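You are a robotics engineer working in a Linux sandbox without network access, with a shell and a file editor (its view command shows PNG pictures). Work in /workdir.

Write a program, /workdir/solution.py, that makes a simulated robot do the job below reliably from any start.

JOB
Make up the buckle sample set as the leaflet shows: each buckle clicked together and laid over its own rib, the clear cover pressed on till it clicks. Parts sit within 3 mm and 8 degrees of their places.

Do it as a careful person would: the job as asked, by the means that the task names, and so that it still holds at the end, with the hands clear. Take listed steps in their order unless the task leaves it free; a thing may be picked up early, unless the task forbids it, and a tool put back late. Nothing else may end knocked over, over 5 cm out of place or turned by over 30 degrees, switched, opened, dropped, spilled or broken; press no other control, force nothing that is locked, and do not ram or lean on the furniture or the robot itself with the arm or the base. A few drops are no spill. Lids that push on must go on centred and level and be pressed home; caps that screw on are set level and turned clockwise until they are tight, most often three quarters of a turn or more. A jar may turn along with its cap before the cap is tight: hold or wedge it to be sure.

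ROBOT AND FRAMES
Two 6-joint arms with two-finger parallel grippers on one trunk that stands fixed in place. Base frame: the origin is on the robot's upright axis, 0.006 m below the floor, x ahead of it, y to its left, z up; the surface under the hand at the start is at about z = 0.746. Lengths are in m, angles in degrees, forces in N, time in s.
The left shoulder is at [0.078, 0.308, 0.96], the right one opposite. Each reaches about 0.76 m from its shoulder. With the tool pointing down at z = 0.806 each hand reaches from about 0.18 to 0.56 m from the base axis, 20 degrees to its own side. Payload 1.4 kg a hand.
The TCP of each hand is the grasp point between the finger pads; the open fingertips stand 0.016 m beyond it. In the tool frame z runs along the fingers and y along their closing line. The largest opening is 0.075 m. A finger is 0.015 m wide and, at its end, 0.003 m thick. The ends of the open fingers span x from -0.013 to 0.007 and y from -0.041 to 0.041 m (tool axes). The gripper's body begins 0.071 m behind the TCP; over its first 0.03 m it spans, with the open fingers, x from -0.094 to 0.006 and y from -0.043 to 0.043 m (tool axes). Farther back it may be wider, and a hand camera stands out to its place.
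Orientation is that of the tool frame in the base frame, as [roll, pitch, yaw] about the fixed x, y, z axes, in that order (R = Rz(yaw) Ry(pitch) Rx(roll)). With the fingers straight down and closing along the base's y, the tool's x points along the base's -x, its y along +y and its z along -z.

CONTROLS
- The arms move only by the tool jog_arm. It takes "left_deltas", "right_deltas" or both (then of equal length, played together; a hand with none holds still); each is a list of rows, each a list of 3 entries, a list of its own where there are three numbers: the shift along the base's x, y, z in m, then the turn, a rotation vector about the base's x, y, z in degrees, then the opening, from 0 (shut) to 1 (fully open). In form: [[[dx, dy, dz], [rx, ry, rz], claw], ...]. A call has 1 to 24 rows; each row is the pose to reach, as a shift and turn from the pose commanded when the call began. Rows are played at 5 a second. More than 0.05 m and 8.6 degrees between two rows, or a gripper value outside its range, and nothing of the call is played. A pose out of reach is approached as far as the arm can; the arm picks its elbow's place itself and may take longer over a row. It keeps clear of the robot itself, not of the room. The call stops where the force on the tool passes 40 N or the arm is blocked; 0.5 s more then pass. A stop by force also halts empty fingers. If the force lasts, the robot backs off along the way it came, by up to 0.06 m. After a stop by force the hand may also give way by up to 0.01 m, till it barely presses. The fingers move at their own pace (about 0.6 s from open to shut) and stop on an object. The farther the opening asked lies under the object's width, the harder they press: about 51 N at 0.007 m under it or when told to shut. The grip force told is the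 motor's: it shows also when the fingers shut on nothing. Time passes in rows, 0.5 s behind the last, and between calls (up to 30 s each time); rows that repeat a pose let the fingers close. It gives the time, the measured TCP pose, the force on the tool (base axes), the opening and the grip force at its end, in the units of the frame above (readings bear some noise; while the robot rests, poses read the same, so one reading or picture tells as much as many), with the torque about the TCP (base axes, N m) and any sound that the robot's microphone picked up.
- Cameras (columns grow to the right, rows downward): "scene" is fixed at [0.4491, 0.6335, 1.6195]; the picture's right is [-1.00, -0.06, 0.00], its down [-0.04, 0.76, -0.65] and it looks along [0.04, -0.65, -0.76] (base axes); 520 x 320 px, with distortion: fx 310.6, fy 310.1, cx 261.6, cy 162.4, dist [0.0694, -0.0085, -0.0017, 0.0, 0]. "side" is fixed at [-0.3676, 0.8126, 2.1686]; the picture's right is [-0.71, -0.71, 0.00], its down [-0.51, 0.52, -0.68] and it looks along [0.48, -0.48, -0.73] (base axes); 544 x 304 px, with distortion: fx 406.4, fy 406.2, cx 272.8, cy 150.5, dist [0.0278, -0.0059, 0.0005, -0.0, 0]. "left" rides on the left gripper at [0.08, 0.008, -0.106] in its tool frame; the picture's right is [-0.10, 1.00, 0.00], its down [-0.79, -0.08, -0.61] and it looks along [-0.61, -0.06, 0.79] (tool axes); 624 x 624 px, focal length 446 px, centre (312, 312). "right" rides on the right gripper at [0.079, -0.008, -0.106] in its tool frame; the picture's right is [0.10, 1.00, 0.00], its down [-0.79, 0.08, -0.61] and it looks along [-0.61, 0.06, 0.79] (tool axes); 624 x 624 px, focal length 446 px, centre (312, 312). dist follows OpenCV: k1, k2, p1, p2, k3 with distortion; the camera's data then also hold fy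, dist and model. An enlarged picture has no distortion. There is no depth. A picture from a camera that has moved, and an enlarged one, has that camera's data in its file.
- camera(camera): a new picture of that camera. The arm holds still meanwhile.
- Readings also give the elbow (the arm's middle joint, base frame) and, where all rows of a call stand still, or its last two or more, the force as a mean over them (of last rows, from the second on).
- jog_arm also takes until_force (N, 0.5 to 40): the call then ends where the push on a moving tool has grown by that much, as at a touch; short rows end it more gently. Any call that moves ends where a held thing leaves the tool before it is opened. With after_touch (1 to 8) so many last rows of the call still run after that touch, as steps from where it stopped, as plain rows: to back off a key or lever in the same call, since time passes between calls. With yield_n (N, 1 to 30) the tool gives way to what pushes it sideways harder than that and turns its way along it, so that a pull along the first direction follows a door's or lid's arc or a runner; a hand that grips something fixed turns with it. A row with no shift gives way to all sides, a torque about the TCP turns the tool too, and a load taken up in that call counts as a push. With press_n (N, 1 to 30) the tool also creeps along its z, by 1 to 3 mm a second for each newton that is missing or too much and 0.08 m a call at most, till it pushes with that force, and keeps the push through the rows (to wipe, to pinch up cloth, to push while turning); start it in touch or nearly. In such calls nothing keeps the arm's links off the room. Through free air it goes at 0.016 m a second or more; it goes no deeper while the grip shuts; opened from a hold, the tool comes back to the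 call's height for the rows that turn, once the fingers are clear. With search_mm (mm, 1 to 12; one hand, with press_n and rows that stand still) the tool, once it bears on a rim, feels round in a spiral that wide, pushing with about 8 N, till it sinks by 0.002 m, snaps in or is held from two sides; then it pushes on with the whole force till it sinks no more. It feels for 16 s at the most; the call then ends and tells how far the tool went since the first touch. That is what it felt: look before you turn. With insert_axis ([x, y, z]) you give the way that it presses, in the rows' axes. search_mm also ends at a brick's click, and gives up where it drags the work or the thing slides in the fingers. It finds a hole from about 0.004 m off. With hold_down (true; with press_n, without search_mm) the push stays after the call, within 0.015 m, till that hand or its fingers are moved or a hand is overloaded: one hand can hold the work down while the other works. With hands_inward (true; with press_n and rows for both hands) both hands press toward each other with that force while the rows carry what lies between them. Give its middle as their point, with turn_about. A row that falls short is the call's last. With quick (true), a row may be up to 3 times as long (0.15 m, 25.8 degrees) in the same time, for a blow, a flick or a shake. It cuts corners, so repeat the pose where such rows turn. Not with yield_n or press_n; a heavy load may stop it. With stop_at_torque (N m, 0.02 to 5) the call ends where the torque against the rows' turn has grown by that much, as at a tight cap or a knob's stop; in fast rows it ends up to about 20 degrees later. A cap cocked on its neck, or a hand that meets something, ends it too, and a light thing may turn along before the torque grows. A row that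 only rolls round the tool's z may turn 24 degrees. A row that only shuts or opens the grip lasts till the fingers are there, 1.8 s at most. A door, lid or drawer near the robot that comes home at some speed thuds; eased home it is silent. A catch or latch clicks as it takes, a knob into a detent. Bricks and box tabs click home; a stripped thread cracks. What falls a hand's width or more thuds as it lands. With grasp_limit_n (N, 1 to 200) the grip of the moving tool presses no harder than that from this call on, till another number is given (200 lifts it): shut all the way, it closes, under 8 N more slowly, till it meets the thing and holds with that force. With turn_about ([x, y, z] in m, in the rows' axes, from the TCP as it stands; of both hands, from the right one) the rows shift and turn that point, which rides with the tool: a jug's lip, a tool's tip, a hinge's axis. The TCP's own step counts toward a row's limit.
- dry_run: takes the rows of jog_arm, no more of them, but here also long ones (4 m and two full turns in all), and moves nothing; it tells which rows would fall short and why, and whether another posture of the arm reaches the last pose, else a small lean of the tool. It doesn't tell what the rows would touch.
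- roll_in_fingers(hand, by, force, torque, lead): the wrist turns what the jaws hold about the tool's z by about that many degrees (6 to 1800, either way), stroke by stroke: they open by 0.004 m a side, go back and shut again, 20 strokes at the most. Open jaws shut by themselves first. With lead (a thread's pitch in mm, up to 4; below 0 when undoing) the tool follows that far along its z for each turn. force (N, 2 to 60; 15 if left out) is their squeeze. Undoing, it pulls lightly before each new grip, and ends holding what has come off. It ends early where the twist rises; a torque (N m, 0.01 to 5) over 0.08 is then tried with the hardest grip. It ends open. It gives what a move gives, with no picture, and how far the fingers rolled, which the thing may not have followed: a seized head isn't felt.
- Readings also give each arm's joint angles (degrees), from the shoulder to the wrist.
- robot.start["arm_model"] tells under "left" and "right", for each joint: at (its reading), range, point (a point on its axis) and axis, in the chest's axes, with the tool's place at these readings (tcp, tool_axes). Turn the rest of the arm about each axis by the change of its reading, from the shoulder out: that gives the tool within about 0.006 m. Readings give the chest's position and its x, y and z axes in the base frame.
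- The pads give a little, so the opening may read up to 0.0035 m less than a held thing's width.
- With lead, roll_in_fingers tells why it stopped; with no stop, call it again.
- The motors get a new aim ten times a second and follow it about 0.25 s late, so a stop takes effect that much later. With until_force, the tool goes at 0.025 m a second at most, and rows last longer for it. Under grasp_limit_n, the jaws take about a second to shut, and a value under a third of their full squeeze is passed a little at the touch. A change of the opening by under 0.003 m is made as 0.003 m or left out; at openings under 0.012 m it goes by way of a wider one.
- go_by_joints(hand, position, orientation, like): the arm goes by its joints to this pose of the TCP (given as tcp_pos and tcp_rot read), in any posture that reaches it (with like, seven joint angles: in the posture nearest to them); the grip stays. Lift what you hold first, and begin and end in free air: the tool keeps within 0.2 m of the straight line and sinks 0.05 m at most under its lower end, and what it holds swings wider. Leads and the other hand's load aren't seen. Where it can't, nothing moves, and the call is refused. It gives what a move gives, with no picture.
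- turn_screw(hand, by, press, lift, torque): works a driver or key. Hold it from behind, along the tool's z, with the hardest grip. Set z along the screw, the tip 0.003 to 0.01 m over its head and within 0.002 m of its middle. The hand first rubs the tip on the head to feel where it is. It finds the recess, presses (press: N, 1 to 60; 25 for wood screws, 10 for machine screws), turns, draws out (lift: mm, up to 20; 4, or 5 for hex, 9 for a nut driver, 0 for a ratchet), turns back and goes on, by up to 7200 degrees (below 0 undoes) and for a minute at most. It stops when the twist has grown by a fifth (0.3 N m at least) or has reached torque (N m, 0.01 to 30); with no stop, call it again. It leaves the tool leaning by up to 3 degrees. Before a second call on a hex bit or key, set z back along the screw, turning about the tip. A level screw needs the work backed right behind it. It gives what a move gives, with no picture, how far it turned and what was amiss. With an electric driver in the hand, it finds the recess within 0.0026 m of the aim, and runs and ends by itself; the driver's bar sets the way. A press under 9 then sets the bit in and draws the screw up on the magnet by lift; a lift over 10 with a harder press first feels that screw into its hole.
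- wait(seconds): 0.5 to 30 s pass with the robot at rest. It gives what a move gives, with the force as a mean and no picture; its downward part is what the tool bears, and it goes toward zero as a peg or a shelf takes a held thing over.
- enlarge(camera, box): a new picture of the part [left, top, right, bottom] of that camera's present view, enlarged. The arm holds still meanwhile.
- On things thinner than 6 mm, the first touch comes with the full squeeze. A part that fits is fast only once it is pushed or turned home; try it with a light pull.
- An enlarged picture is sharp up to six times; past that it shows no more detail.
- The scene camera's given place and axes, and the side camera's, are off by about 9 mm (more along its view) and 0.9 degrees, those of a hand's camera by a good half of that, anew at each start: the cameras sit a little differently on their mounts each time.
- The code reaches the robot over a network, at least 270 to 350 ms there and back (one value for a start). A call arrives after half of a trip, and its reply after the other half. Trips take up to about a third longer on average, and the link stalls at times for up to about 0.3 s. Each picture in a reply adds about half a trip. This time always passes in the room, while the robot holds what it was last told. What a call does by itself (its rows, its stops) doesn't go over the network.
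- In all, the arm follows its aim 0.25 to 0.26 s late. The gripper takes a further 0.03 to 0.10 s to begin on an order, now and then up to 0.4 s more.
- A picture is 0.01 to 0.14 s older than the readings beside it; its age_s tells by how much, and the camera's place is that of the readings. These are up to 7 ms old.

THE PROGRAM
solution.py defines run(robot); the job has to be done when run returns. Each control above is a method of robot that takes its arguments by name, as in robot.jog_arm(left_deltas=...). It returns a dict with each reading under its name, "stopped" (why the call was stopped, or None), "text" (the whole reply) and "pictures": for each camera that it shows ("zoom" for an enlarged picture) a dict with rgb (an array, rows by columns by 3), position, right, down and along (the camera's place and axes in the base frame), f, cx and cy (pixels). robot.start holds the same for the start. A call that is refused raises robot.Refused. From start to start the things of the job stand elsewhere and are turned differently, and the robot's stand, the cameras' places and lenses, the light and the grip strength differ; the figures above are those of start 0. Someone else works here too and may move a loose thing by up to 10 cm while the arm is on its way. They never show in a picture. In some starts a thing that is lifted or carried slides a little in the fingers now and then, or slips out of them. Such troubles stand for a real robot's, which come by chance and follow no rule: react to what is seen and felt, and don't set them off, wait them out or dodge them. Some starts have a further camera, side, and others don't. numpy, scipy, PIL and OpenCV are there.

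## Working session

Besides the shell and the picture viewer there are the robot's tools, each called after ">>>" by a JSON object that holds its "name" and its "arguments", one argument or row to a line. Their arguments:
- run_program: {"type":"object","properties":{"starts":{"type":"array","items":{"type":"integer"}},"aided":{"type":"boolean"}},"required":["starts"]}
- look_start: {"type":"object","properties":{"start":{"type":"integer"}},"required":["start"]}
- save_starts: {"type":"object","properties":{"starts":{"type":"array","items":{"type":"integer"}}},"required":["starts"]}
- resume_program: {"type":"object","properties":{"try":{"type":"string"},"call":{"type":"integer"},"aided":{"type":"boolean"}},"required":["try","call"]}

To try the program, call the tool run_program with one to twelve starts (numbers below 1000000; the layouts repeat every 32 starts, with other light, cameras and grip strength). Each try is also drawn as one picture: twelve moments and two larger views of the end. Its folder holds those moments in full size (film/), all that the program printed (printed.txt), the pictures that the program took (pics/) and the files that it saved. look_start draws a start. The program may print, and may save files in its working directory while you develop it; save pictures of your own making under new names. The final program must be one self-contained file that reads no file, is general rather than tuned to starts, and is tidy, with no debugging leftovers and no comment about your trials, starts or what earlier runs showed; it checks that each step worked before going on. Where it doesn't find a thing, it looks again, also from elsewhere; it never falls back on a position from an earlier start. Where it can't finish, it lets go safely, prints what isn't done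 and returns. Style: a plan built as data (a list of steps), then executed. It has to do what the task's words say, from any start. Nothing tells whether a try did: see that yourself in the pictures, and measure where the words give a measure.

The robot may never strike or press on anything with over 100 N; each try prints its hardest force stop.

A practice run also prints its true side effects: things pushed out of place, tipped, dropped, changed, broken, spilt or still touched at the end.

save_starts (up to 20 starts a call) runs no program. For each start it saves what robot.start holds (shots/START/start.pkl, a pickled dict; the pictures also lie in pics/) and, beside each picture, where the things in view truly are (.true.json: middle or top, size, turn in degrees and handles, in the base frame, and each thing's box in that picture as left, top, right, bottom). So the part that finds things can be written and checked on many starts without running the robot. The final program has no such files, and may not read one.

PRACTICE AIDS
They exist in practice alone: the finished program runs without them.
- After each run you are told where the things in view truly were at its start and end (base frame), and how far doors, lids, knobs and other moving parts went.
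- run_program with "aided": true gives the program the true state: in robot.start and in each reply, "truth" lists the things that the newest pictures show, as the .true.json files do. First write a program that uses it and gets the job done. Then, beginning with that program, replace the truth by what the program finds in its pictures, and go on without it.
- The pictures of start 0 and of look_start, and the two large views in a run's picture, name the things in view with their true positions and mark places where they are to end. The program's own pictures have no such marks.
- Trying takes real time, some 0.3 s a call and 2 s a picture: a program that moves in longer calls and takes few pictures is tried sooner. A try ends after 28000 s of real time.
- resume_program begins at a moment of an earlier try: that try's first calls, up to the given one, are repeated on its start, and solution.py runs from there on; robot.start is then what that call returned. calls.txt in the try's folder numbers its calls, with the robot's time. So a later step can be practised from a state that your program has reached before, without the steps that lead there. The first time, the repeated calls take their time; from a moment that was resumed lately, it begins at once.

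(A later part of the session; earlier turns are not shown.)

```bash
cd /workdir && cat src/c_shapes.py src/cc_find.py
```

```text
# ---------------------------------------------------------------- the things

class Buckle:
    """Sizes of one buckle; housing and tongue share their origin, the middle of the mouth."""

    FRAME = 25.7                                    # length of the tongue's frame

    def __init__(self, colour, strap, height, length, rib_x, tone, *hue):
        self.colour, self.strap, self.height, self.length = colour, strap, height, length
        self.tone, self.hue, self.width, self.prongs = tone, hue, strap + 9, length - 15.4
        self.seat = shift(rib_x, -4.08, DECK)       # its place on the base
        self.slot_y, self.rib_height = length - 8, height - 2


FLANGE, DECK = 3.73, 11.6                           # heights of the base's two steps
ROOF, KNOB = 32.4, 46.6                             # heights of the cover and of its knob
BUCKLES = [Buckle("red", 25, 12, 40, -69.1, (-0.3, 1, 0), (-3, 3, 0)),
           Buckle("green", 32, 13, 44, -8.6, (1, -0.3, 0), (3.5, -4, 0.5)),
           Buckle("black", 40, 15, 49, 60.45, (0.5, 0.5, -0.1), (1.5, 1.5, -2), 115)]


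def housing_shape(b):
    shape, e, L, H = Shape(1.2, *b.hue), b.width / 2, b.length, b.height + 0.2
    near, far, waist, slant = (L - 16.4) / 3, L - 14.9, e - 6, L / 12
    side = [(e, 0), (e, near), (waist + 0.7, near + slant - 0.5), (waist, near + slant + 1.5),
            (waist, far - slant - 2.7), (waist + 0.9, far - slant - 0.5), (e, far), (e, L)]
    shape.rim(side + mirrored(side), H, 1, b.tone, 1.0)
    shape.rim(side + mirrored(side), 0, -1, b.tone, 1.0)
    shape.posts(rect(-e, e, 0, L), 0, H, b.tone, 1.0)
    shape.rim(rect(3.9 - e, e - 3.9, L - 11.25, L - 4.75)[::-1], H, 1, b.tone, 0.3, inner=1)
    halves = (side[:3], [(waist, near), (waist, far)], side[5:7] + [(e, L - 11.25)],
              [(e, L - 4.75), (e, L)])
    shape.solids = [prism(half + mirrored(half), 0, H) for half in halves]
    shape.solids += [prism(rect(s * (e - 3.9), s * e, far, L), 0, H) for s in (1, -1)]
    return shape


def tongue_shape(b):
    shape, e, L, H, low = Shape(1.2, *b.hue), b.width / 2, b.prongs, b.height - 0.1, 2.65
    frame, barb = rect(-e, e, -b.FRAME, 0), 0.38 * L
    shape.box(frame, 0, H, b.tone, 0.7)
    shape.rim(rect(4 - e, e - 4, 4.9 - b.FRAME, -6.7)[::-1], H, 1, b.tone, 0.5, inner=1)
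    prong = [(e - 3.35, 0), (e - 3.35, barb), (e - 0.95, barb), (e - 1.35, 0.615 * L),
             (e - 5.15, L - 0.7), (e - 7.45, L - 1), (e - 6.2, barb), (e - 6.2, 0)]
    guide = [(2.4, 0), (2.4, L - 4.05), (1, L)]
    guide += mirrored(guide)
    for line in (prong, mirrored(prong), guide):
        shape.rim(line, H - low, 1, b.tone, 0.2, closed=False)
        shape.rim(line, low, -1, b.tone, 0.2, closed=False)
    stem = rect(e - 6.2, e - 3.35, -1, barb + 1)
    pieces = guide, prong[2:7], mirrored(prong[2:7]), stem, mirrored(stem)
    shape.solids = [prism(frame, 0, H)] + [prism(piece, low, H - low) for piece in pieces]
    return shape


def base_shape():
    shape, tone = Shape(2.5, (1, 1, -2)), (0.15, 0.15, -1)
    flange, deck = rect(-102, 102, -53.95, 53.95), rect(-95.8, 95.8, -47.7, 47.7)
    shape.rim(flange, FLANGE, 1, tone)
    shape.rim(flange, FLANGE - 1.9, -1, tone)
    shape.rim(deck, DECK, 1, tone, inner=2)
    shape.solids = [prism(flange, FLANGE - 1.9, FLANGE), prism(deck, FLANGE - 1, DECK)]
    shape.spacing = 1.5
    for b in BUCKLES:
        x, y, _ = apply(b.seat, [0, b.slot_y, 0])
        rib = rect(x - b.strap / 2 + 0.35, x + b.strap / 2 - 0.35, y - 2.37, y + 2.37)
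        shape.rim(rib, DECK + b.rib_height, 1, tone, 0.1, inner=2)
        shape.solids.append(prism(rib, DECK - 1, DECK + b.rib_height))
    return shape


def cover_shape():
    shape, tone = Shape(4.0), (0.6, 0.6, -0.8)
    walls, knob = rect(-99.5, 99.5, -51.25, 51.25), rect(-23.8, 23.8, -6.75, 6.75)
    shape.rim(walls, ROOF, 1, tone, 4.3)
    shape.rim(walls, 0, -1, tone, 0.3)
    shape.posts(walls, 0, ROOF, tone, 4.0)
    shape.spacing = 1.0
    shape.box(knob, ROOF - 1.35, KNOB, (0.7, 0.5, -0.4), 1.35)
    shape.solids = [prism(knob, ROOF - 1.35, KNOB)]
    return shape


def finger_shape(opening):
    """The outlines of both fingers, in the tool's frame."""
    shape, tone = Shape(1.0), (0.5, 0.5, -0.2)
    for s in (1, -1):
        def at(x, y, z):
            return x, s * (opening / 2 + y), z
        inner = [at(5.26, 0.25, TIP), at(-7.15, 0, 14.54), at(-33.2, 1, -16), at(-53.7, 2.6, -38)]
        outer = [inner[0], at(5.26, 3.1, TIP), at(5.83, 7.63, -11.75), at(6.18, 23.3, -50)]
        for i in range(3):
            shape.spacing = 2.0 if i else 1.0
            shape.edge(*inner[i:i + 2], (0, -s, 0), (-0.8, 0, 0.6) if i else (0, 0, 1), tone)
            shape.edge(*outer[i:i + 2], (1, 0, 0), (0, s, 0.2) if i else (0, 0, 1), tone)
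    return shape


def hand_solids(opening):
    solids = [prism(rect(-94, 6, -75, 75), -100, -64)]
    sections = (TIP, 5.3, -7, 0, 3), (-12, 6, -30, 0.5, 7.6), (-70, 6, -84, 2, 32)
    for s in (1, -1):
        rings = [[(x, s * (opening / 2 + y), z) for x in (front, back) for y in (inner, outer)]
                 for z, front, back, inner, outer in sections]
        solids += [hull(rings[0] + rings[1]), hull(rings[1] + rings[2])]
    return solids


def hand_points(opening):
    """Points on the fingers, the gripper's body and the camera, in the tool's frame."""
    finger = [(x, y, TIP) for x in (5.3, -7) for y in (0, 3)]
    finger += [(-20, 0, 0), (-20, 6, 0), (6, 8, -12), (-35, 9, -16), (-55, 18, -38), (6, 18, -38)]
    fingers = [(x, s * (opening / 2 + y), z) for x, y, z in finger for s in (1, -1)]
    body = list(itertools.product((-94, 6), (-50, 50), (-70, -100)))
    return np.vstack([fingers, body, (80, 0, -106) + 20 * np.vstack([np.eye(3), -np.eye(3)])])


def hold(x, y, z, yaw, tilt):
    """The tool's pose with its pads at x, y, its tips at height z and its camera behind `yaw`."""
    T = rz(yaw) @ ry(-tilt) @ DOWN @ shift(1, 0, 5 - TIP)
    return shift(x, y, z - apply(T, [(5.3, 0, TIP), (-7, 0, TIP - 1.5)])[:, 2].min()) @ T


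Grip = namedtuple("Grip", "x y z yaw width fine")   # `fine`: fit for setting the thing in its seat


class Thing:
    """A part of the set: its shape, the box round it, the ways to grip it and where it lies."""

    def __init__(self, name, colour, shape, low, high, grips, host=None, seat=None, period=360):
        self.name, self.colour, self.shape, self.grips = name, colour, shape, grips
        self.host, self.seat, self.period = host, seat, period      # `seat`: its pose on the host
        self.low, self.high = np.array([*low, 0.0]), np.array(high, float)
        self.middle = (self.low + self.high) * (0.5, 0.5, 0)
        self.radius = norm(self.middle - self.low)
        xs, ys = (np.linspace(a, b, int((b - a) / 30) + 2) for a, b in zip(low, high))
        self.underside = np.array([(x, y, 0) for x in xs for y in ys])
        self.place, self.carrier = None, None       # its pose in the room, or on the carrier
        self.found, self.hands = False, list(SIDE)  # `hands`: those that may set it in its seat

    @property
    def pose(self):
        return self.carrier.pose @ self.place if self.carrier else self.place

    @property
    def spot(self):
        return apply(self.pose, self.middle)

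    def put(self, X, carrier=None):
        self.place, self.carrier = inv(carrier.pose) @ X if carrier else X, carrier
        self.found = True

    def at(self, spot, yaw):
        return shift(*spot) @ rz(yaw) @ shift(*-self.middle)

    def rides(self, other):
        return self is other or isinstance(self.carrier, Thing) and self.carrier.rides(other)

    def distance(self, points):
        """How far these points lie beside it, seen from above."""
        local = apply(inv(level(self.pose)), points)
        return np.maximum(self.low - local, local - self.high)[..., :2].max(-1)


def make_base():
    ribs = [(apply(b.seat, [0, b.slot_y, 3]), b.strap - 0.7) for b in BUCKLES]
    grips = [Grip(*rib, yaw, length if yaw % 180 else 4.7, True)
             for rib, length in ribs for yaw in (0, 90, 180, 270)]
    return Thing("base", "white", base_shape(), (-102, -54), (102, 54, 25), grips)


def make_housing(b, base):
    grips = [Grip(0, b.slot_y - 1, 3.5, yaw, b.width, yaw == 90) for yaw in (90, 270)]
    grips += [Grip(0, b.length / 2, 3, yaw, b.length, False) for yaw in (0, 180)]
    return Thing(b.colour + " housing", b.colour, housing_shape(b), (-b.width / 2, 0),
                 (b.width / 2, b.length, b.height), grips, base, b.seat)


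def make_tongue(b, housing):
    grips = [Grip(0, -14, 3.5, yaw, b.width, yaw == 90) for yaw in (90, 270)]
    tongue = Thing(b.colour + " tongue", b.colour, tongue_shape(b), (-b.width / 2, -b.FRAME),
                   (b.width / 2, b.prongs, b.height), grips, housing, shift(y=-b.prongs - 3.5) @ rx(-1.5))
    tongue.hands = ["right"]
    return tongue


def make_cover(base):
    grips = [Grip(0, 0, ROOF + 3, yaw, 47.6, True) for yaw in (90, 270)]
    grips += [Grip(0, 0, ROOF + 3, yaw, 13.5, False) for yaw in (0, 180)]
    return Thing("cover", "blue", cover_shape(), (-99.5, -51.25), (99.5, 51.25, KNOB), grips,
                 base, shift(z=FLANGE), period=180)
# ---------------------------------------------------------------- finding things

CELL = 4.0
CELLS = np.dstack(np.meshgrid(np.arange(150, 900, CELL), np.arange(-780, 700, CELL), [0.0]))


def box_mean(image, size):
    return cv2.blur(image.astype(np.float32), (int(size / CELL) | 1,) * 2)


class Chart:
    """A view laid out on the level plane at height z."""

    def __init__(self, view, z):
        self.points = CELLS + (0, 0, z)
        self.seen = view.shows(self.points.reshape(-1, 3), border=1).reshape(CELLS.shape[:2])
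        self.rgb = sample(view.rgb, view.project(self.points)) * self.seen[..., None]
        r, g, b = self.rgb.transpose(2, 0, 1) + 4
        self.red, self.blue = (r - g) / (r + g), (b - r) / (b + r)
        self.green = (g - np.maximum(r, b)) / (g + np.maximum(r, b))
        self.wood = self.seen & (b < 0.8 * np.minimum(r, g)) & (self.red < 0.3)
        usual = self.wood & (norm(CELLS - (480, 0, 0), axis=2) < 300)
        for tint, tolerance in ((self.red, 0.07), (self.blue, 0.2)) * int(usual.sum() > 200):
            self.wood &= np.abs(tint - np.median(tint[usual])) < tolerance
        if self.wood.any():
            self.red = self.red - np.median(self.red[self.wood])

    def likeness(self, colour):
        """How much each cell looks like the middle of a thing of this colour on the table."""
        light = self.rgb[..., 1]
        if colour == "white":
            wood_light = box_mean(light * self.wood, 300) / (box_mean(self.wood, 300) + 1e-3)
            pale = self.seen & ~self.wood & (self.rgb[..., 2] > 0.75 * wood_light)
            return box_mean(pale, 100) * np.minimum(box_mean(self.wood, 260), 0.6)
        around = cv2.morphologyEx(light, cv2.MORPH_CLOSE, np.ones((25, 25)))
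        dark = self.seen * (1 - light / (around + 1))
        tints = {"red": (self.red - 0.05) / 0.15, "green": (self.green + 0.02) / 0.08,
                 "blue": (self.blue + 0.02) / 0.15}
        tints = {name: np.clip(tint, 0, 1) for name, tint in tints.items()}
        tints["black"] = np.clip((dark - 0.5) / 0.2, 0, 1) * (1 - 0.8 * np.max(list(tints.values()), 0))
        blob = box_mean(np.clip((dark - 0.2) / 0.15, 0, 1) * (0.15 + tints[colour]), 28)
        return blob * np.clip(box_mean(self.wood, 120) / 0.4, 0.25, 1)

    def spots(self, colour, count):
        likeness = box_mean(self.likeness(colour), 100 if colour == "white" else 28)
        for _ in range(count):
            if likeness.max() < 0.06:
                return
            spot = self.points.reshape(-1, 3)[likeness.argmax()]
            yield spot
            likeness[norm(self.points - spot, axis=2) < (130 if colour == "white" else 42)] = 0

    def table(self, spot):
        """The outline of the table top that this spot is on."""
        solid = cv2.morphologyEx(self.wood.astype(np.uint8), cv2.MORPH_OPEN, np.ones((7, 7)))
        labels = cv2.connectedComponents(solid)[1]
        near = labels[(solid > 0) & (norm(self.points - spot, axis=2) < 220)]
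        return self.points[np.isin(labels, near)][:, :2]


def search(view, thing, spot, radius, spread, screens=(), yaws=None):
    """The best fit of a thing that lies about level, with its middle within `radius` of the spot."""
    step = 4.0 if thing.colour == "white" else 2.0
    smooth = cv2.GaussianBlur(view.rgb, (0, 0), max(0.4 * step * view.f / norm(spot - view.eye), 0.5))
    span = np.arange(-radius, radius + 0.1, step)
    grid = np.array([(x, y, 0) for x in span for y in span])
    guesses = []
    for yaw in np.arange(0, thing.period, 16 / step) if yaws is None else yaws:
        X = thing.at(spot, yaw)
        points, _, out, tone, outline, _ = thing.shape.seen_from(view, X, screens)
        some = np.flatnonzero(outline)[::max(outline.sum() // 50, 1)]
        if len(some) < 20:
            continue
        inner, outer = (sample(smooth, view.project(apply(X, points[some] + d * out[some]) + grid[:, None]))
                        for d in (-0.8 * step, 0.8 * step))
        contrast = thing.shape.rise(outer - inner, (outer + inner) / 2, tone[some])
        contrast /= np.maximum(inner, outer)[..., 1] + 25
        merit = np.clip(contrast * (1 if thing.shape.hue.any() else 5), -1, 1).mean(1)
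        guesses.append((merit.max(), shift(*grid[merit.argmax()]) @ X))
    guesses.sort(key=lambda guess: -guess[0])
    fits = [Fit(view, thing.shape, X, spread, (2.5 * step, 1.5 * step, 2, 1, 1), screens)
            for _, X in guesses[:5]]
    return max(fits, key=lambda fit: fit.merit, default=Fit(view, thing.shape, np.eye(4), spread, ()))
```

```bash
cd /workdir && cat src/d_arm.py src/e_bench.py
```

```text
# ---------------------------------------------------------------- one arm

OPEN = 75.0
FRICTION = np.array([0.47, 1.8, 0.85, 1.2, 0.87, 1.0])      # how far each joint trails its aim
BREAKAWAY = np.array([1.0, 2.4, 1.3, 1.5, 1.2, 1.4])        # how far the aim leads before it stirs
SCATTER = np.array([0.1, 0.3, 0.15, 0.1, 0.08, 0.1])        # how much a tap's step varies
LEAN = np.array([0.4, 0.0, 0.0, 0.6, 0.5, 0.55])            # takes up the gears' play on one side
SAG = np.array([0.0, 0.4, 0.1, 0.0, 0.0, 0.0])
SWIVEL, SHOULDER, ELBOW = np.eye(6)[:3]


class Trouble(Exception):
    """A step did not go as planned."""


class Arm:
    """Moves one arm by its joints and takes pictures with its camera.

    The joints stick, so a fine move has two parts: short taps bring the tool onto the arc along
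    which the shoulder alone lowers it to its goal, and then only the shoulder moves.
    """

    def __init__(self, robot, hand):
        self.robot, self.hand = robot, hand
        self.bias = np.zeros(6)                     # true minus read joint angles
        self.shortfall = 0.4                        # how far the shoulder stops short on its way down
        self.opening, self.adrift, self.parked, self.heard = OPEN, True, False, ""
        self.note(robot.start)
        self.aim, self.threshold = self.reading, np.tile(1.25 * BREAKAWAY, (2, 1))
        view = View(robot.start["pictures"][hand])
        self.given_mount = inv(self.pose) @ view.camera
        self.mount, self.mount_score = self.given_mount, 0.5
        self.fit_mount(view)

    def note(self, reply):
        self.reply = reply
        angles, sign = reply[self.hand + "_joint angles"], -SIDE[self.hand]
        q = np.array([sign * angles[0], angles[1], angles[3], angles[4],
                      sign * (90 - angles[5]), sign * angles[6]])
        J = jacobian(self.hand, q)[:3]              # the position is read finer than the angles
        rest = apply(inv(forward(self.hand, q)), 1000 * np.array(reply[self.hand + "_tcp_pos"]))
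        self.reading = q + J.T @ np.linalg.solve(J @ J.T + 16 * np.eye(3), rest)
        self.width = 1000 * reply[self.hand + "_width"]
        self.force = np.array(reply[self.hand + "_contact_force"])
        self.heard += " ".join(line for line in reply["text"].split("\n") if "heard" in line)

    @property
    def joints(self):
        return self.reading + self.bias

    @property
    def pose(self):
        return forward(self.hand, self.joints)

    def play(self, path, first_opening=None, **options):
        """Aims at these joint angles in turn; from `first_opening`, the fingers move by degrees."""
        aims = [self.aim]
        for q in path:
            aim = np.clip(q - self.bias - SAG, JOINT_MIN - 7 * ELBOW + 1, JOINT_MAX - 1)
            step = offset(forward(self.hand, aims[-1]), forward(self.hand, aim))
            parts = int(max(norm(step[:3]) / 46, norm(step[3:]) / 8)) + 1
            aims += list(np.linspace(aims[-1], aim, parts + 1)[1:])
        openings = iter(np.linspace(first_opening or self.opening, self.opening, len(aims) - 1) / OPEN)
        for first in range(1, len(aims), 24):
            start, rows = forward(self.hand, self.aim), []
            for aim in aims[first:first + 24]:
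                T = forward(self.hand, aim)
                rows.append([((T - start)[:3, 3] / 1000).tolist(),
                             untwist(T @ inv(start))[3:].tolist(), float(next(openings))])
            self.note(self.robot.jog_arm(**{self.hand + "_deltas": rows}, **options))
            self.aim, self.parked = aim, False
            hitch = self.reply["stopped"] or "out of reach" in self.reply["text"] and "out of reach"
            if hitch or "press_n" in options:
                self.aim, self.adrift = self.reading, True
            if hitch:
                raise Trouble(f"the {self.hand} arm was stopped: {hitch}")

    def anchor(self):
        """In free air, gives the arm a known aim again after a stop or a press."""
        aim, T = self.reading, forward(self.hand, self.reading)
        angles = Rotation.from_matrix(T[:3, :3]).as_euler("xyz", degrees=True)
        self.note(self.robot.go_by_joints(
            hand=self.hand, position=(T[:3, 3] / 1000).tolist(), orientation=angles.tolist(),
            like=list(self.reply[self.hand + "_joint angles"])))
        self.aim, self.adrift = aim, False

    def follow(self, path):
        """Leads each joint's aim by its friction, so that the arm itself goes along this path."""
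        aims, lead, turned = [], np.zeros(6), self.joints
        for q in path:
            moves = np.abs(q - turned) > 0.25
            lead, turned = np.where(moves, np.sign(q - turned), lead), np.where(moves, q, turned)
            aims.append(q + lead * FRICTION)
        self.play(aims + aims[-1:] * 2 + [path[-1] + LEAN] * 2)

    def line(self, start, goal, pace):
        step = offset(start, goal)
        shares = eased(max(norm(step[:3]) / pace, norm(step[3:]) / 5))
        return [inverse(self.hand, start @ twist(step * s)) for s in shares]

    def slide(self, goal, pace=12):
        self.follow(self.line(self.pose, goal, pace))

    def route(self, goal):
        """Poses on a straight way to the goal that bends only to keep off the shoulder."""
        q0, q1 = self.joints, inverse(self.hand, goal)
        a, b = (T[:3, 3] - shoulder(self.hand) for T in (self.pose, goal))
        poses, nearest = [], min(norm(a[:2]), norm(b[:2]), 330)
        for s in eased(max(norm(b - a) / 36, np.abs(q1 - q0).max() / 7)):
            p = a + s * (b - a)
            p[:2] *= max(nearest / norm(p[:2]), 1)
            poses.append(pose(forward(self.hand, q0 + s * (q1 - q0))[:3, :3], p + shoulder(self.hand)))
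        return poses

    def travel(self, goal, floor):
        """Goes up, over and down to the goal, crossing with the TCP no lower than `floor`."""
        def raised(T):
            return shift(z=max(floor - T[2, 3], 0)) @ T
        path = self.line(self.pose, raised(self.pose), 18) if self.pose[2, 3] < floor - 5 else []
        if self.adrift:
            if path:
                self.follow(path)
            self.anchor()
            path = []
        path += [inverse(self.hand, raised(T)) for T in self.route(goal)]
        if goal[2, 3] < floor:
            path += self.line(raised(goal), goal, 18)
        self.follow(path)
        if (np.abs(self.reading - self.aim) > 2 * BREAKAWAY).any():
            self.adrift = True
            raise Trouble(f"the {self.hand} arm did not arrive")

    def over(self, goal, height):
        """The pose about that high on the shoulder's arc through the goal."""
        arm_length = norm((goal[:3, 3] - shoulder(self.hand))[:2]) - 20
        return forward(self.hand, inverse(self.hand, goal) - SHOULDER * np.degrees(height / arm_length))

    def dipped(self, goal, point):
        """The posture in which the shoulder alone has brought `point` to the goal's height."""
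        q = self.joints
        for _ in range(2):
            z0, z1 = ((forward(self.hand, q + d * SHOULDER) @ point)[2, 3] for d in (0, 0.1))
            q[1] += 0.1 * (goal[2, 3] - z0) / (z1 - z0)
        return q

    def dip(self, goal, point):
        """Moves by the shoulder alone till `point` is at the goal's height or rests on something."""
        q = self.dipped(goal, point)
        q[1] += self.shortfall * (q[1] > self.joints[1])
        self.follow(np.linspace(self.joints, q, int(2 * abs(q[1] - self.joints[1])) + 3)[1:])

    def tap(self, step):
        """Moves joints by small angles, each with one short pulse of its aim."""
        q, way, size = self.joints, np.sign(step), np.minimum(np.abs(step), 0.6)
        index = (way > 0).astype(int), np.arange(6)
        pulse = way * np.minimum(self.threshold[index] + 2 * size, 2.8 * BREAKAWAY)
        rest = q - 0.2 * LEAN
        path = [rest]
        for group in np.array([[0, 0, 1, 0, 1, 1], [1, 1, 0, 1, 0, 0]]):
            if (group * way).any():
                path += [rest + group * pulse, rest - 0.3 * group * way * BREAKAWAY, rest]
        self.play(path + [q + 0.5 * way * size + LEAN] * 2)
        went = (self.joints - q) * way
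        change = np.clip(size - went + 0.1 * (went < 0.05), -0.25, 0.25) * np.abs(way)
        self.threshold[index] = np.clip(self.threshold[index] + change, 0.5 * BREAKAWAY, 2.5 * BREAKAWAY)

    def inch(self, goal, point, within, height):
        """Brings `point`, a pose in the tool's frame, onto the shoulder's arc through the goal.

        It stays about `height` over the goal. Tells whether it was `within` the limits already.
        """
        for moves in range(10):
            q = self.dipped(goal, point)
            miss = offset(forward(self.hand, q) @ point, goal)
            too_high = (self.pose @ point)[2, 3] - goal[2, 3] - height
            if np.abs(miss / within).max() < 1 and too_high < 12:
                return moves == 0
            if norm(miss) > 9 and moves < 2:
                self.slide(self.over(goal @ inv(point), height + 3))
            elif too_high < -4 or too_high > 8:
                self.dip(shift(z=height + 1) @ goal, point)
            else:
                self.tap(best_tap(jacobian(self.hand, q, point) / np.c_[list(within)], miss / within))
        if np.abs(miss / within).max() > 3:
            raise Trouble(f"the {self.hand} hand does not come to its place")
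        return False

    def land(self, goal, height, touch=False):
        """Brings the empty tool down to a pose from about that high over it, or till it may `touch`."""
        upright = shift(*goal[:3, 3])
        point = inv(goal) @ upright
        self.inch(upright, point, (2, 2, 1, 2.5, 2.5, 3), height)
        for _ in range(4):
            self.dip(upright, point)
            if not touch:
                short = (self.dipped(upright, point) - self.joints)[1]
                self.shortfall = np.clip(self.shortfall + short / 2, 0, 0.9)
            if touch or self.pose[2, 3] < goal[2, 3] + 2:
                return

    def grip(self, opening, rows=0):
        """Moves the fingers, and eases off whatever the hand was pressing on."""
        self.opening = min(opening, OPEN)
        self.play([self.joints + LEAN] * (rows or 5), rows and self.width + 6)

    def fit_mount(self, view):
        """Finds where the camera truly sits on the hand, from the fingers in its view."""
        fit = Fit(view.bare(), finger_shape(self.width), view.camera @ inv(self.given_mount),
                  (6, 4, 6, 0.3, 0.3, 0.3), (12, 8, 5, 3, 2, 1, 1))
        if fit.score > self.mount_score:
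            self.mount, self.mount_score = inv(fit.pose) @ view.camera, fit.score

    def look(self, point=None, radius=None):
        return take_view(self.robot, self.hand, self.pose @ self.mount, point, radius,
                         [(hand_solids(self.width), self.pose)])


def best_tap(J, miss):
    """The joint steps that make up most of a miss across the shoulder's arc with least scatter."""
    across = np.eye(6) - np.outer(J[:, 1] / J[2, 1], np.eye(6)[2])
    choices = []
    for used in list(itertools.product((0, 1), (0,), *[(0, 1)] * 4))[1:]:
        A = across @ J * used
        step = np.linalg.solve(A.T @ A + 0.05 * np.eye(6), A.T @ across @ miss)
        cost = np.sum((across @ miss - A @ step) ** 2) + np.sum((A * SCATTER) ** 2) + 0.1 * sum(used)
        choices.append((cost, step))
    return min(choices, key=lambda choice: choice[0])[1]
# ---------------------------------------------------------------- the bench

PLATFORM = 172.0                                    # the hand keeps ahead of the robot's platform

# `approach` and `held` are the tool's pose on the thing before and after the fingers square it up.
Grasp = namedtuple("Grasp", "arm grip tilt opening approach held")


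class Bench:
    """The table, the things on it, and the room that they leave to the arms."""

    def __init__(self, robot):
        self.arms = [Arm(robot, hand) for hand in SIDE]
        self.base = make_base()
        self.cover = make_cover(self.base)
        self.housings = {b: make_housing(b, self.base) for b in BUCKLES}
        self.tongues = {b: make_tongue(b, self.housings[b]) for b in BUCKLES}
        self.parts = [*self.housings.values(), *self.tongues.values()]
        self.things = [self.base, *self.parts, self.cover]
        self.site = make_base()                     # the place that is kept free for the base
        self.z = 744.0                              # the table's height, until it is measured
        self.edges = np.zeros((0, 3))               # the table's outline

    def others(self, *things):
        """The things seen so far, except these and what rides on them."""
        return [t for t in self.things if t.place is not None and not any(map(t.rides, things))]

    def load(self, arm):
        return next((t for t in self.things if t.carrier is arm), None)

    def seat(self, thing):
        """The pose in which a thing belongs on its host, the way round that is nearest."""
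        X = thing.host.pose @ thing.seat
        turned = yaw_of(inv(X) @ thing.pose)
        return X @ rz(turned - wrap(turned, thing.period))

    def headroom(self, points, things, margin):
        """How far these points lie over the table and over the things within `margin` of them."""
        tops = np.full(len(points), self.z)
        for thing in things:
            near = thing.distance(points) < margin
            tops[near] = np.maximum(tops[near], thing.spot[2] + thing.high[2])
        return (points[:, 2] - tops).min()

    def on_table(self, thing, X):
        points = apply(X, thing.underside)
        return (points[:, :2] @ self.edges[:, :2].T + self.edges[:, 2] < -20).all()

    def in_the_way(self, thing, X, gap):
        """The things that would lie nearer than that to a thing at this pose."""
        points = apply(X, thing.underside)
        return [other for other in self.others(thing) if other.distance(points).min() < gap]

    def is_free(self, thing, X):
        return (self.on_table(thing, X) and not self.in_the_way(thing, X, 25)
                and not (self.site.found and self.site.distance(apply(X, thing.underside)).min() < 35))

    def admits(self, arm, T, opening, things, spare=4):
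        """Whether the arm reaches this pose with its hand clear of these things."""
        if leeway(arm.hand, T) < spare:
            return False
        points = apply(T, hand_points(opening))
        points[:, 2] = np.maximum(points[:, 2], self.z + 1)
        return points[:, 0].min() > PLATFORM and self.headroom(points, things, 4) > 0

    def grasps(self, thing, X, things, steepest=50):
        """The ways to take a thing that lies at X among these things, the more upright first."""
        found = []
        for skew, arm, grip in itertools.product((0, 12, -12, 24, -24), self.arms, thing.grips):
            if skew and len(found) > 2:
                break
            for tilt in range(0, steepest + 1, 2):
                G = hold(*grip[:3], grip.yaw + skew, tilt)
                spare = leeway(arm.hand, X @ G)
                for gap in (24, 12) * int(spare > 4):
                    opening = min(grip.width + gap + abs(skew) / 2, OPEN)
                    if self.admits(arm, X @ G, opening, things):
                        cost = tilt + abs(skew) / 2 + abs(grip.x) / 10 + 4 * arm.parked
                        cost -= 0.6 * min(spare, 20) + gap / 2 + 8 * grip.fine
                        found.append((cost, Grasp(arm, grip, tilt, opening, G, hold(*grip[:4], tilt))))
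                        break
        return [grasp for _, grasp in sorted(found, key=lambda entry: entry[0])]

    def go(self, arm, goal):
        """Takes a hand to a pose over whatever lies on the way, with the other arm out of it."""
        for other in self.arms:
            if other is not arm:
                self.park(other)
        self.cross(arm, goal)

    def cross(self, arm, goal):
        load = self.load(arm)
        points = hand_points(max(arm.opening, arm.width))
        if load:
            points = np.vstack([points, apply(load.place, load.underside)])
        things = self.others(load)
        arm.travel(goal, 18 + max(T[2, 3] - self.headroom(apply(T, points), things, 25)
                                  for T in [arm.pose] + arm.route(goal)))

    def park(self, arm):
        if not arm.parked:
            self.cross(arm, shift(*shoulder(arm.hand)) @ rz(35 * SIDE[arm.hand]) @ shift(245, 0, -60) @ DOWN)
            arm.parked = True

    def withdraw(self):
        for arm in self.arms:
            self.park(arm)
```

```bash
cd /workdir && cat src/f_eyes.py src/g_hands.py
```

```text
# ---------------------------------------------------------------- looking

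GOOD = 0.6                                          # the least score of a fit that is believed
VIEWPOINTS = (-90, 10, 0), (-30, -5, 20), (30, 30, -20), (90, 10, 0)    # roll, tilt, lean


def best(fits):
    return max(fits, key=lambda fit: fit.merit * fit.score)


def viewpoint(arm, spot, distance, roll=0, tilt=0, lean=0):
    """A pose from which the hand's camera shows the spot, tilted further where reach needs it."""
    heading = rz(np.degrees(np.arctan2(*(spot - shoulder(arm.hand))[1::-1])))
    back = shift(*-arm.mount[:3, 3] - distance * unit(np.array([-0.4, 0, 0.92])))
    for tilted in range(tilt, 60, 5):
        T = shift(*spot) @ heading @ ry(-tilted) @ rx(lean) @ rz(roll) @ DOWN @ back
        if leeway(arm.hand, T) > 5:
            break
    return T


class Eyes:
    """Keeps the bench's picture of where things are up to date."""

    def __init__(self, robot, bench):
        self.robot, self.bench, self.calibrated = robot, bench, False
        self.cameras = {name: camera_pose(picture) for name, picture in robot.start["pictures"].items()
                        if name not in SIDE}

    def screens(self, thing):
        return [(t.shape.solids, t.pose) for t in self.bench.parts
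                if t is not thing and t.found and t.carrier]

    def room_view(self, name, point=None, radius=None):
        return take_view(self.robot, name, self.cameras[name], point, radius)

    def lookouts(self):
        """One way after another to look at the table: the room's cameras, then the hands'."""
        bench = self.bench
        bench.withdraw()
        for name in sorted(self.cameras):
            yield partial(self.room_view, name)
        for reach, heading in itertools.product((480, 620, 340), (0, -35, 25)):
            for arm in bench.arms:
                spot = apply(rz(heading * SIDE[arm.hand]), (reach, 0, 0)) + shoulder(arm.hand)
                spot[2], arm.opening = bench.z, OPEN
                bench.go(arm, viewpoint(arm, spot, 340))
                yield arm.look

    def survey(self, things):
        """Looks round till all these things are found."""
        for look in self.lookouts():
            self.spot(look, look(), things)
            if all(thing.found for thing in things):
                return
        raise Trouble("not to be seen: " + ", ".join(t.name for t in things if not t.found))

    def spot(self, look, view, things):
        """Tries the shapes of missing things wherever a view shows their colour."""
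        bench, tried = self.bench, []
        charts = {height: Chart(view, bench.z + height) for height in (9, KNOB - 5)}
        for colour in dict.fromkeys(t.colour for t in things):
            for spot in charts[KNOB - 5 if colour == "blue" else 9].spots(colour, 6):
                missing = [t for t in things if t.colour == colour and not t.found]
                known = [t.spot for t in bench.parts if t.found] + tried
                if not missing or any(norm((spot - other)[:2]) < 25 for other in known):
                    continue
                spot = np.r_[spot[:2], bench.z]
                zoom = look(spot, missing[0].radius + 50)
                alike = [t for t in bench.things if t.colour == colour]
                fits = {t: self.search(zoom, t, spot) for t in alike}
                thing = max(alike, key=lambda t: fits[t].score)
                if thing in missing and fits[thing].score > GOOD and fits[thing].count > 100:
                    self.settle(thing, fits[thing].pose)

    def search(self, view, thing, spot, yaws=None):
        height = 4 if self.calibrated or view.eye[2] > self.bench.z + 500 else 20
        radius = 48 if thing is self.bench.base else 22
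        return search(view, thing, spot, radius, (30, 30, height, 3, 3, 10), self.screens(thing), yaws)

    def refit(self, view, thing, spread, starts=((0, 0),)):
        """The best fit of a thing that lies about level, near to where it is thought to be."""
        X, screens = level(thing.pose), self.screens(thing)
        return best(Fit(view, thing.shape, X @ shift(*start), spread, (5, 3, 2, 1, 1), screens, X)
                    for start in starts)

    def rested(self, view, thing, X):
        """The pose refined for a thing that lies flat on the deck, if it does."""
        base = self.bench.base
        deck = base.pose @ shift(z=DECK)
        local = inv(deck) @ X
        if slope_of(local) > 6 or abs(local[2, 3]) > 4 or base.distance(X[:3, 3]) > 0:
            return X
        return Fit(view, thing.shape, X, (10, 10, 0.1, 0.1, 0.1, 10), (1.5, 1, 1), self.screens(thing),
                   deck @ level(shift(z=-local[2, 3]) @ local)).pose

    def settle(self, thing, X):
        """Notes where a thing lies, and whether on the base."""
        base = self.bench.base
        on_base = thing is not base and base.distance(apply(X, thing.middle)) < 8
        thing.put(X, base if on_base else None)

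    def fit_base(self, view):
        """The base in a view of a hand that is not calibrated yet."""
        base = self.bench.base
        fits = [self.search(view, base, base.spot, yaw_of(base.pose) + np.arange(-12, 13, 3))]
        if fits[0].score < 0.65:
            spots = Chart(view, self.bench.z + 9).spots("white", 2)
            fits += [self.search(view, base, spot - (0, 0, 9)) for spot in spots]
        return best(fits + [Fit(view, base.shape, best(fits).pose @ rz(yaw) @ shift(y=y),
                                (30, 30, 20, 5, 5, 10), (12, 8, 5, 3, 2, 1, 1))
                            for yaw in (0, 180) for y in (-7, 0, 7)])

    def calibrate(self):
        """Finds the joints' true angles, and the base, from several views of it with each hand."""
        bench, base, sightings = self.bench, self.bench.base, []
        for arm, angles in itertools.product(bench.arms, VIEWPOINTS):
            bench.go(arm, viewpoint(arm, base.spot, 250, *angles))
            view = arm.look()
            arm.fit_mount(view)
            fit = self.fit_base(view)
            if fit.score > 0.75 and fit.count > 200:
                sightings.append((arm, arm.reading, inv(view.camera) @ fit.pose))
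                base.put(level(shift(z=bench.z - fit.pose[2, 3]) @ fit.pose))
        base.found = False
        if min(sum(sighting[0] is arm for sighting in sightings) for arm in bench.arms) < 3:
            raise Trouble("too few views show the base")
        biases, X, misfit = solve_biases(sightings, base.pose)
        if misfit > 6:
            raise Trouble("the views of the base do not agree")
        for arm in bench.arms:
            arm.bias = biases[arm.hand]
        base.put(X)
        bench.z, self.calibrated = X[2, 3], True

    def map_table(self):
        """Corrects the aim of the room's cameras by the base, and finds the table's outline."""
        bench, base, points = self.bench, self.bench.base, []
        bench.withdraw()
        for name, camera in self.cameras.items():
            fit = search(self.room_view(name, base.spot, 190), base, base.spot, 72, (30, 30, 4, 1, 1, 5),
                         yaws=yaw_of(base.pose) + np.arange(-3, 4))
            if fit.score > 0.5:
                rays = [[unit(X[:3, 3] - camera[:3, 3])] for X in (base.pose, fit.pose)]
                camera[:3, :3] = Rotation.from_rotvec(np.cross(rays[1][0], rays[0][0])).as_matrix() @ camera[:3, :3]
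            points.append(Chart(self.room_view(name), bench.z).table(base.spot))
        points.append(apply(base.pose, 1.5 * base.underside)[:, :2])
        bench.edges = ConvexHull(np.vstack(points)).equations

    def check_base(self, view):
        base = self.bench.base
        spread = 15, 15, 12, 0.8, 0.8, 4
        fit = self.refit(view, base, spread, itertools.product((0, -6, 6), repeat=2))
        if fit.score < 0.7:
            fit = best([fit, search(view, base, base.spot, 24, spread, self.screens(base),
                                    yaw_of(base.pose) + np.arange(-12, 13, 3))])
        base.found = fit.score > 0.5
        if not base.found:
            raise Trouble("the base is not where it was")
        base.put(fit.pose)

    def check_load(self, view, arm):
        """Sees how the thing in a hand sits between the fingers, where it may have slid."""
        thing = self.bench.load(arm)
        fit_from = partial(Fit, view, thing.shape, screens=self.screens(thing))
        fit = fit_from(thing.pose, (2, 2, 2, 1, 1, 1), (1.5, 1, 1))
        if fit.score < 0.9:
            pads = inv(thing.place) @ shift(z=TIP - 5)
            slid = [thing.pose @ pads @ shift(x, 0, z) @ ry(pitch) @ inv(pads)
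                    for x, z, pitch in itertools.product((-4, 0, 4), (-2, 3), (-12, 0, 12))]
            other = best(fit_from(X, (6, 8, 8, 8, 8, 4), (3, 2, 1, 1)) for X in slid)
            fit = other if other.score > fit.score + 0.06 else fit
        if fit.score < 0.5:
            raise Trouble(f"the {thing.name} is not held as it was")
        thing.put(fit.pose, arm)

    def locate(self, arm, *things):
        """Finds things that should be lying under the hand."""
        base, view = self.bench.base, arm.look()
        if things[0].rides(base):
            self.check_base(view)
        for thing in (thing for thing in things if thing is not base):
            fit = self.refit(view, thing, (15, 15, 8, 1.5, 1.5, 10))
            for yaws in (yaw_of(thing.pose) + np.arange(-16, 17, 4), None):
                if fit.score < 0.8:
                    fit = best([fit, self.search(view, thing, thing.spot, yaws)])
            thing.found = False
            if fit.score > (0.4 if norm(offset(thing.pose, fit.pose)) < 6 else GOOD):
                self.settle(thing, self.rested(view, thing, fit.pose))
            else:
                self.spot(arm.look, view, [thing])
            if not thing.found:
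                raise Trouble(f"the {thing.name} is not where it was")


def solve_biases(sightings, guess):
    """The joint biases and the base's pose that fit all sightings, and the worst one's misfit."""
    def unpack(p):
        return {"left": p[:6], "right": p[6:12]}, shift(*p[12:15]) @ rz(p[15])

    def seen(sighting, bias):
        arm, q, in_camera = sighting
        return forward(arm.hand, q + bias) @ arm.mount @ in_camera

    def misses(p):
        biases, X = unpack(p)
        return np.array([w @ offset(X, seen(s, biases[s[0].hand])) for w, s in zip(weights, sightings)])

    weights = []
    for sighting in sightings:
        play = np.array([offset(seen(sighting, 0), seen(sighting, d)) for d in 0.2 * np.eye(6)])
        weights.append(inv(np.linalg.cholesky(play.T @ play + np.diag([.3, .3, .5, .3, .3, .15]) ** 2)))
    p = least_squares(lambda p: np.r_[misses(p).ravel(), p[:12] / 2],
                      np.r_[np.zeros(12), guess[:3, 3], yaw_of(guess)], loss="soft_l1").x
    return *unpack(p), np.abs(misses(p)).max()
# ---------------------------------------------------------------- taking and setting down

class Hands:
    """Moves things about on the table."""

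    def __init__(self, bench, eyes):
        self.bench, self.eyes = bench, eyes

    def obstacles(self, thing):
        """What the hand has to keep clear of when it takes this thing."""
        return [other for other in self.bench.others(thing) if not thing.rides(other)]

    def direct(self, thing, grasps, goal):
        """The first of these grasps with which the thing can also be set at its goal."""
        steepest = 36 if thing is self.bench.base else 16
        for grasp, yaw in itertools.product(grasps, range(0, 360, thing.period)):
            if (grasp.grip.fine and grasp.tilt <= steepest and grasp.arm.hand in thing.hands
                    and self.bench.admits(grasp.arm, goal @ rz(yaw) @ grasp.held, grasp.opening, [], 8)):
                return grasp

    def free_poses(self, thing, goal):
        """Where the thing could be laid on the table, those on the way to its goal first."""
        bench, here, there = self.bench, thing.spot, apply(goal, thing.middle)
        spots = [np.array([x, y, bench.z]) for x in range(260, 580, 30) for y in range(-450, 451, 30)]
        choices = sorted(itertools.product(spots, range(-150, 181, 30)), key=lambda choice:
                         norm(choice[0] - here) + 1.5 * norm(choice[0] - there) + abs(choice[1]))
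        poses = (thing.at(spot, yaw_of(goal) + yaw) for spot, yaw in choices)
        return (X for X in poses if bench.is_free(thing, X))

    def choose(self, thing, goal, aside=False):
        """A grasp for the thing and, unless it serves at the goal too, where to take a new hold."""
        bench, things = self.bench, self.bench.others(thing)
        grasps = bench.grasps(thing, self.footing(thing), self.obstacles(thing))
        if not aside and self.direct(thing, grasps, goal):
            return self.direct(thing, grasps, goal), None
        first = {(grasp.arm, grasp.grip): grasp for grasp in grasps[::-1]}
        grasps = [grasp for grasp in grasps if first[grasp.arm, grasp.grip] is grasp][:4]
        stops = ((grasp, X) for X in self.free_poses(thing, goal) for grasp in grasps
                 if bench.admits(grasp.arm, X @ grasp.held, grasp.opening + 10, things, 8))
        stops = list(itertools.islice(stops, 40)) if grasps else []
        for grasp, X in stops:
            if aside or self.direct(thing, bench.grasps(thing, X, things, 8), goal):
                return grasp, X
        return stops[0] if stops else (None, None)

    def footing(self, thing):
        return level(thing.pose) if slope_of(thing.pose) < 5 else thing.pose

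    def fetch(self, thing, goal):
        """Gets a thing into a hand that can set it at its goal, and tells which."""
        for _ in range(6):
            grasp, stop = self.choose(thing, goal)
            if grasp is None:
                self.free(thing)
            elif self.take(thing, grasp):
                if stop is None:
                    return grasp.arm
                self.set_down(thing, stop)
        raise Trouble(f"the {thing.name} could not be brought within reach")

    def free(self, thing):
        """Makes room for the fingers round a thing."""
        for other in sorted(self.bench.in_the_way(thing, thing.pose, 60), key=lambda t: t.distance(thing.spot)):
            if not thing.rides(other) and self.move_aside(other):
                return
        raise Trouble(f"there is no way to take the {thing.name}")

    def move_aside(self, thing):
        """Lays a thing on a free place, and tells whether there was a way to take it."""
        grasp, stop = self.choose(thing, thing.pose, aside=True)
        if grasp and self.take(thing, grasp):
            self.set_down(thing, stop)
        return grasp is not None

    def take(self, thing, grasp):
        """Looks at a thing from close by and takes it, unless it lies otherwise than planned."""
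        bench, arm, expected = self.bench, grasp.arm, thing.pose
        arm.opening = OPEN
        bench.go(arm, arm.over(self.footing(thing) @ grasp.approach, 35) @ shift(z=-15))
        self.eyes.locate(arm, thing)
        T = self.footing(thing) @ grasp.approach
        if (norm(offset(expected, thing.pose)) > 30
                or not bench.admits(arm, T, grasp.opening, self.obstacles(thing), 2)):
            return False
        arm.opening = grasp.opening
        arm.slide(arm.over(T, 18))
        arm.land(T, 18)
        arm.grip(0)
        if abs(arm.width + 1 - grasp.grip.width) > 2.5:
            raise Trouble(f"the fingers missed the {thing.name}")
        along, _, deeper = offset(T, arm.pose)[:3]
        thing.put(arm.pose @ inv(grasp.held @ shift(along, 0, deeper)), arm)
        self.eyes.check_load(arm.look(), arm)
        return True

    def set_down(self, thing, X):
        arm = thing.carrier
        self.bench.go(arm, arm.over(X @ inv(thing.place), 10))
        arm.dip(shift(z=-4) @ X, thing.place)
        self.let_go(thing)

    def put_aside(self, thing):
        """Lays a held thing on the nearest free place or, failing one, on what lies under it."""
        bench, arm = self.bench, thing.carrier
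        poses = (X for X in self.free_poses(thing, thing.pose)
                 if bench.admits(arm, X @ inv(thing.place), OPEN, bench.others(thing)))
        self.set_down(thing, next(poses, thing.at((*thing.spot[:2], bench.z), yaw_of(thing.pose))))

    def let_go(self, thing):
        arm, X = thing.carrier, thing.pose
        arm.grip(arm.width + 16)
        self.eyes.settle(thing, X)
        arm.slide(arm.over(arm.pose, 25), 8)
        arm.grip(OPEN)
```

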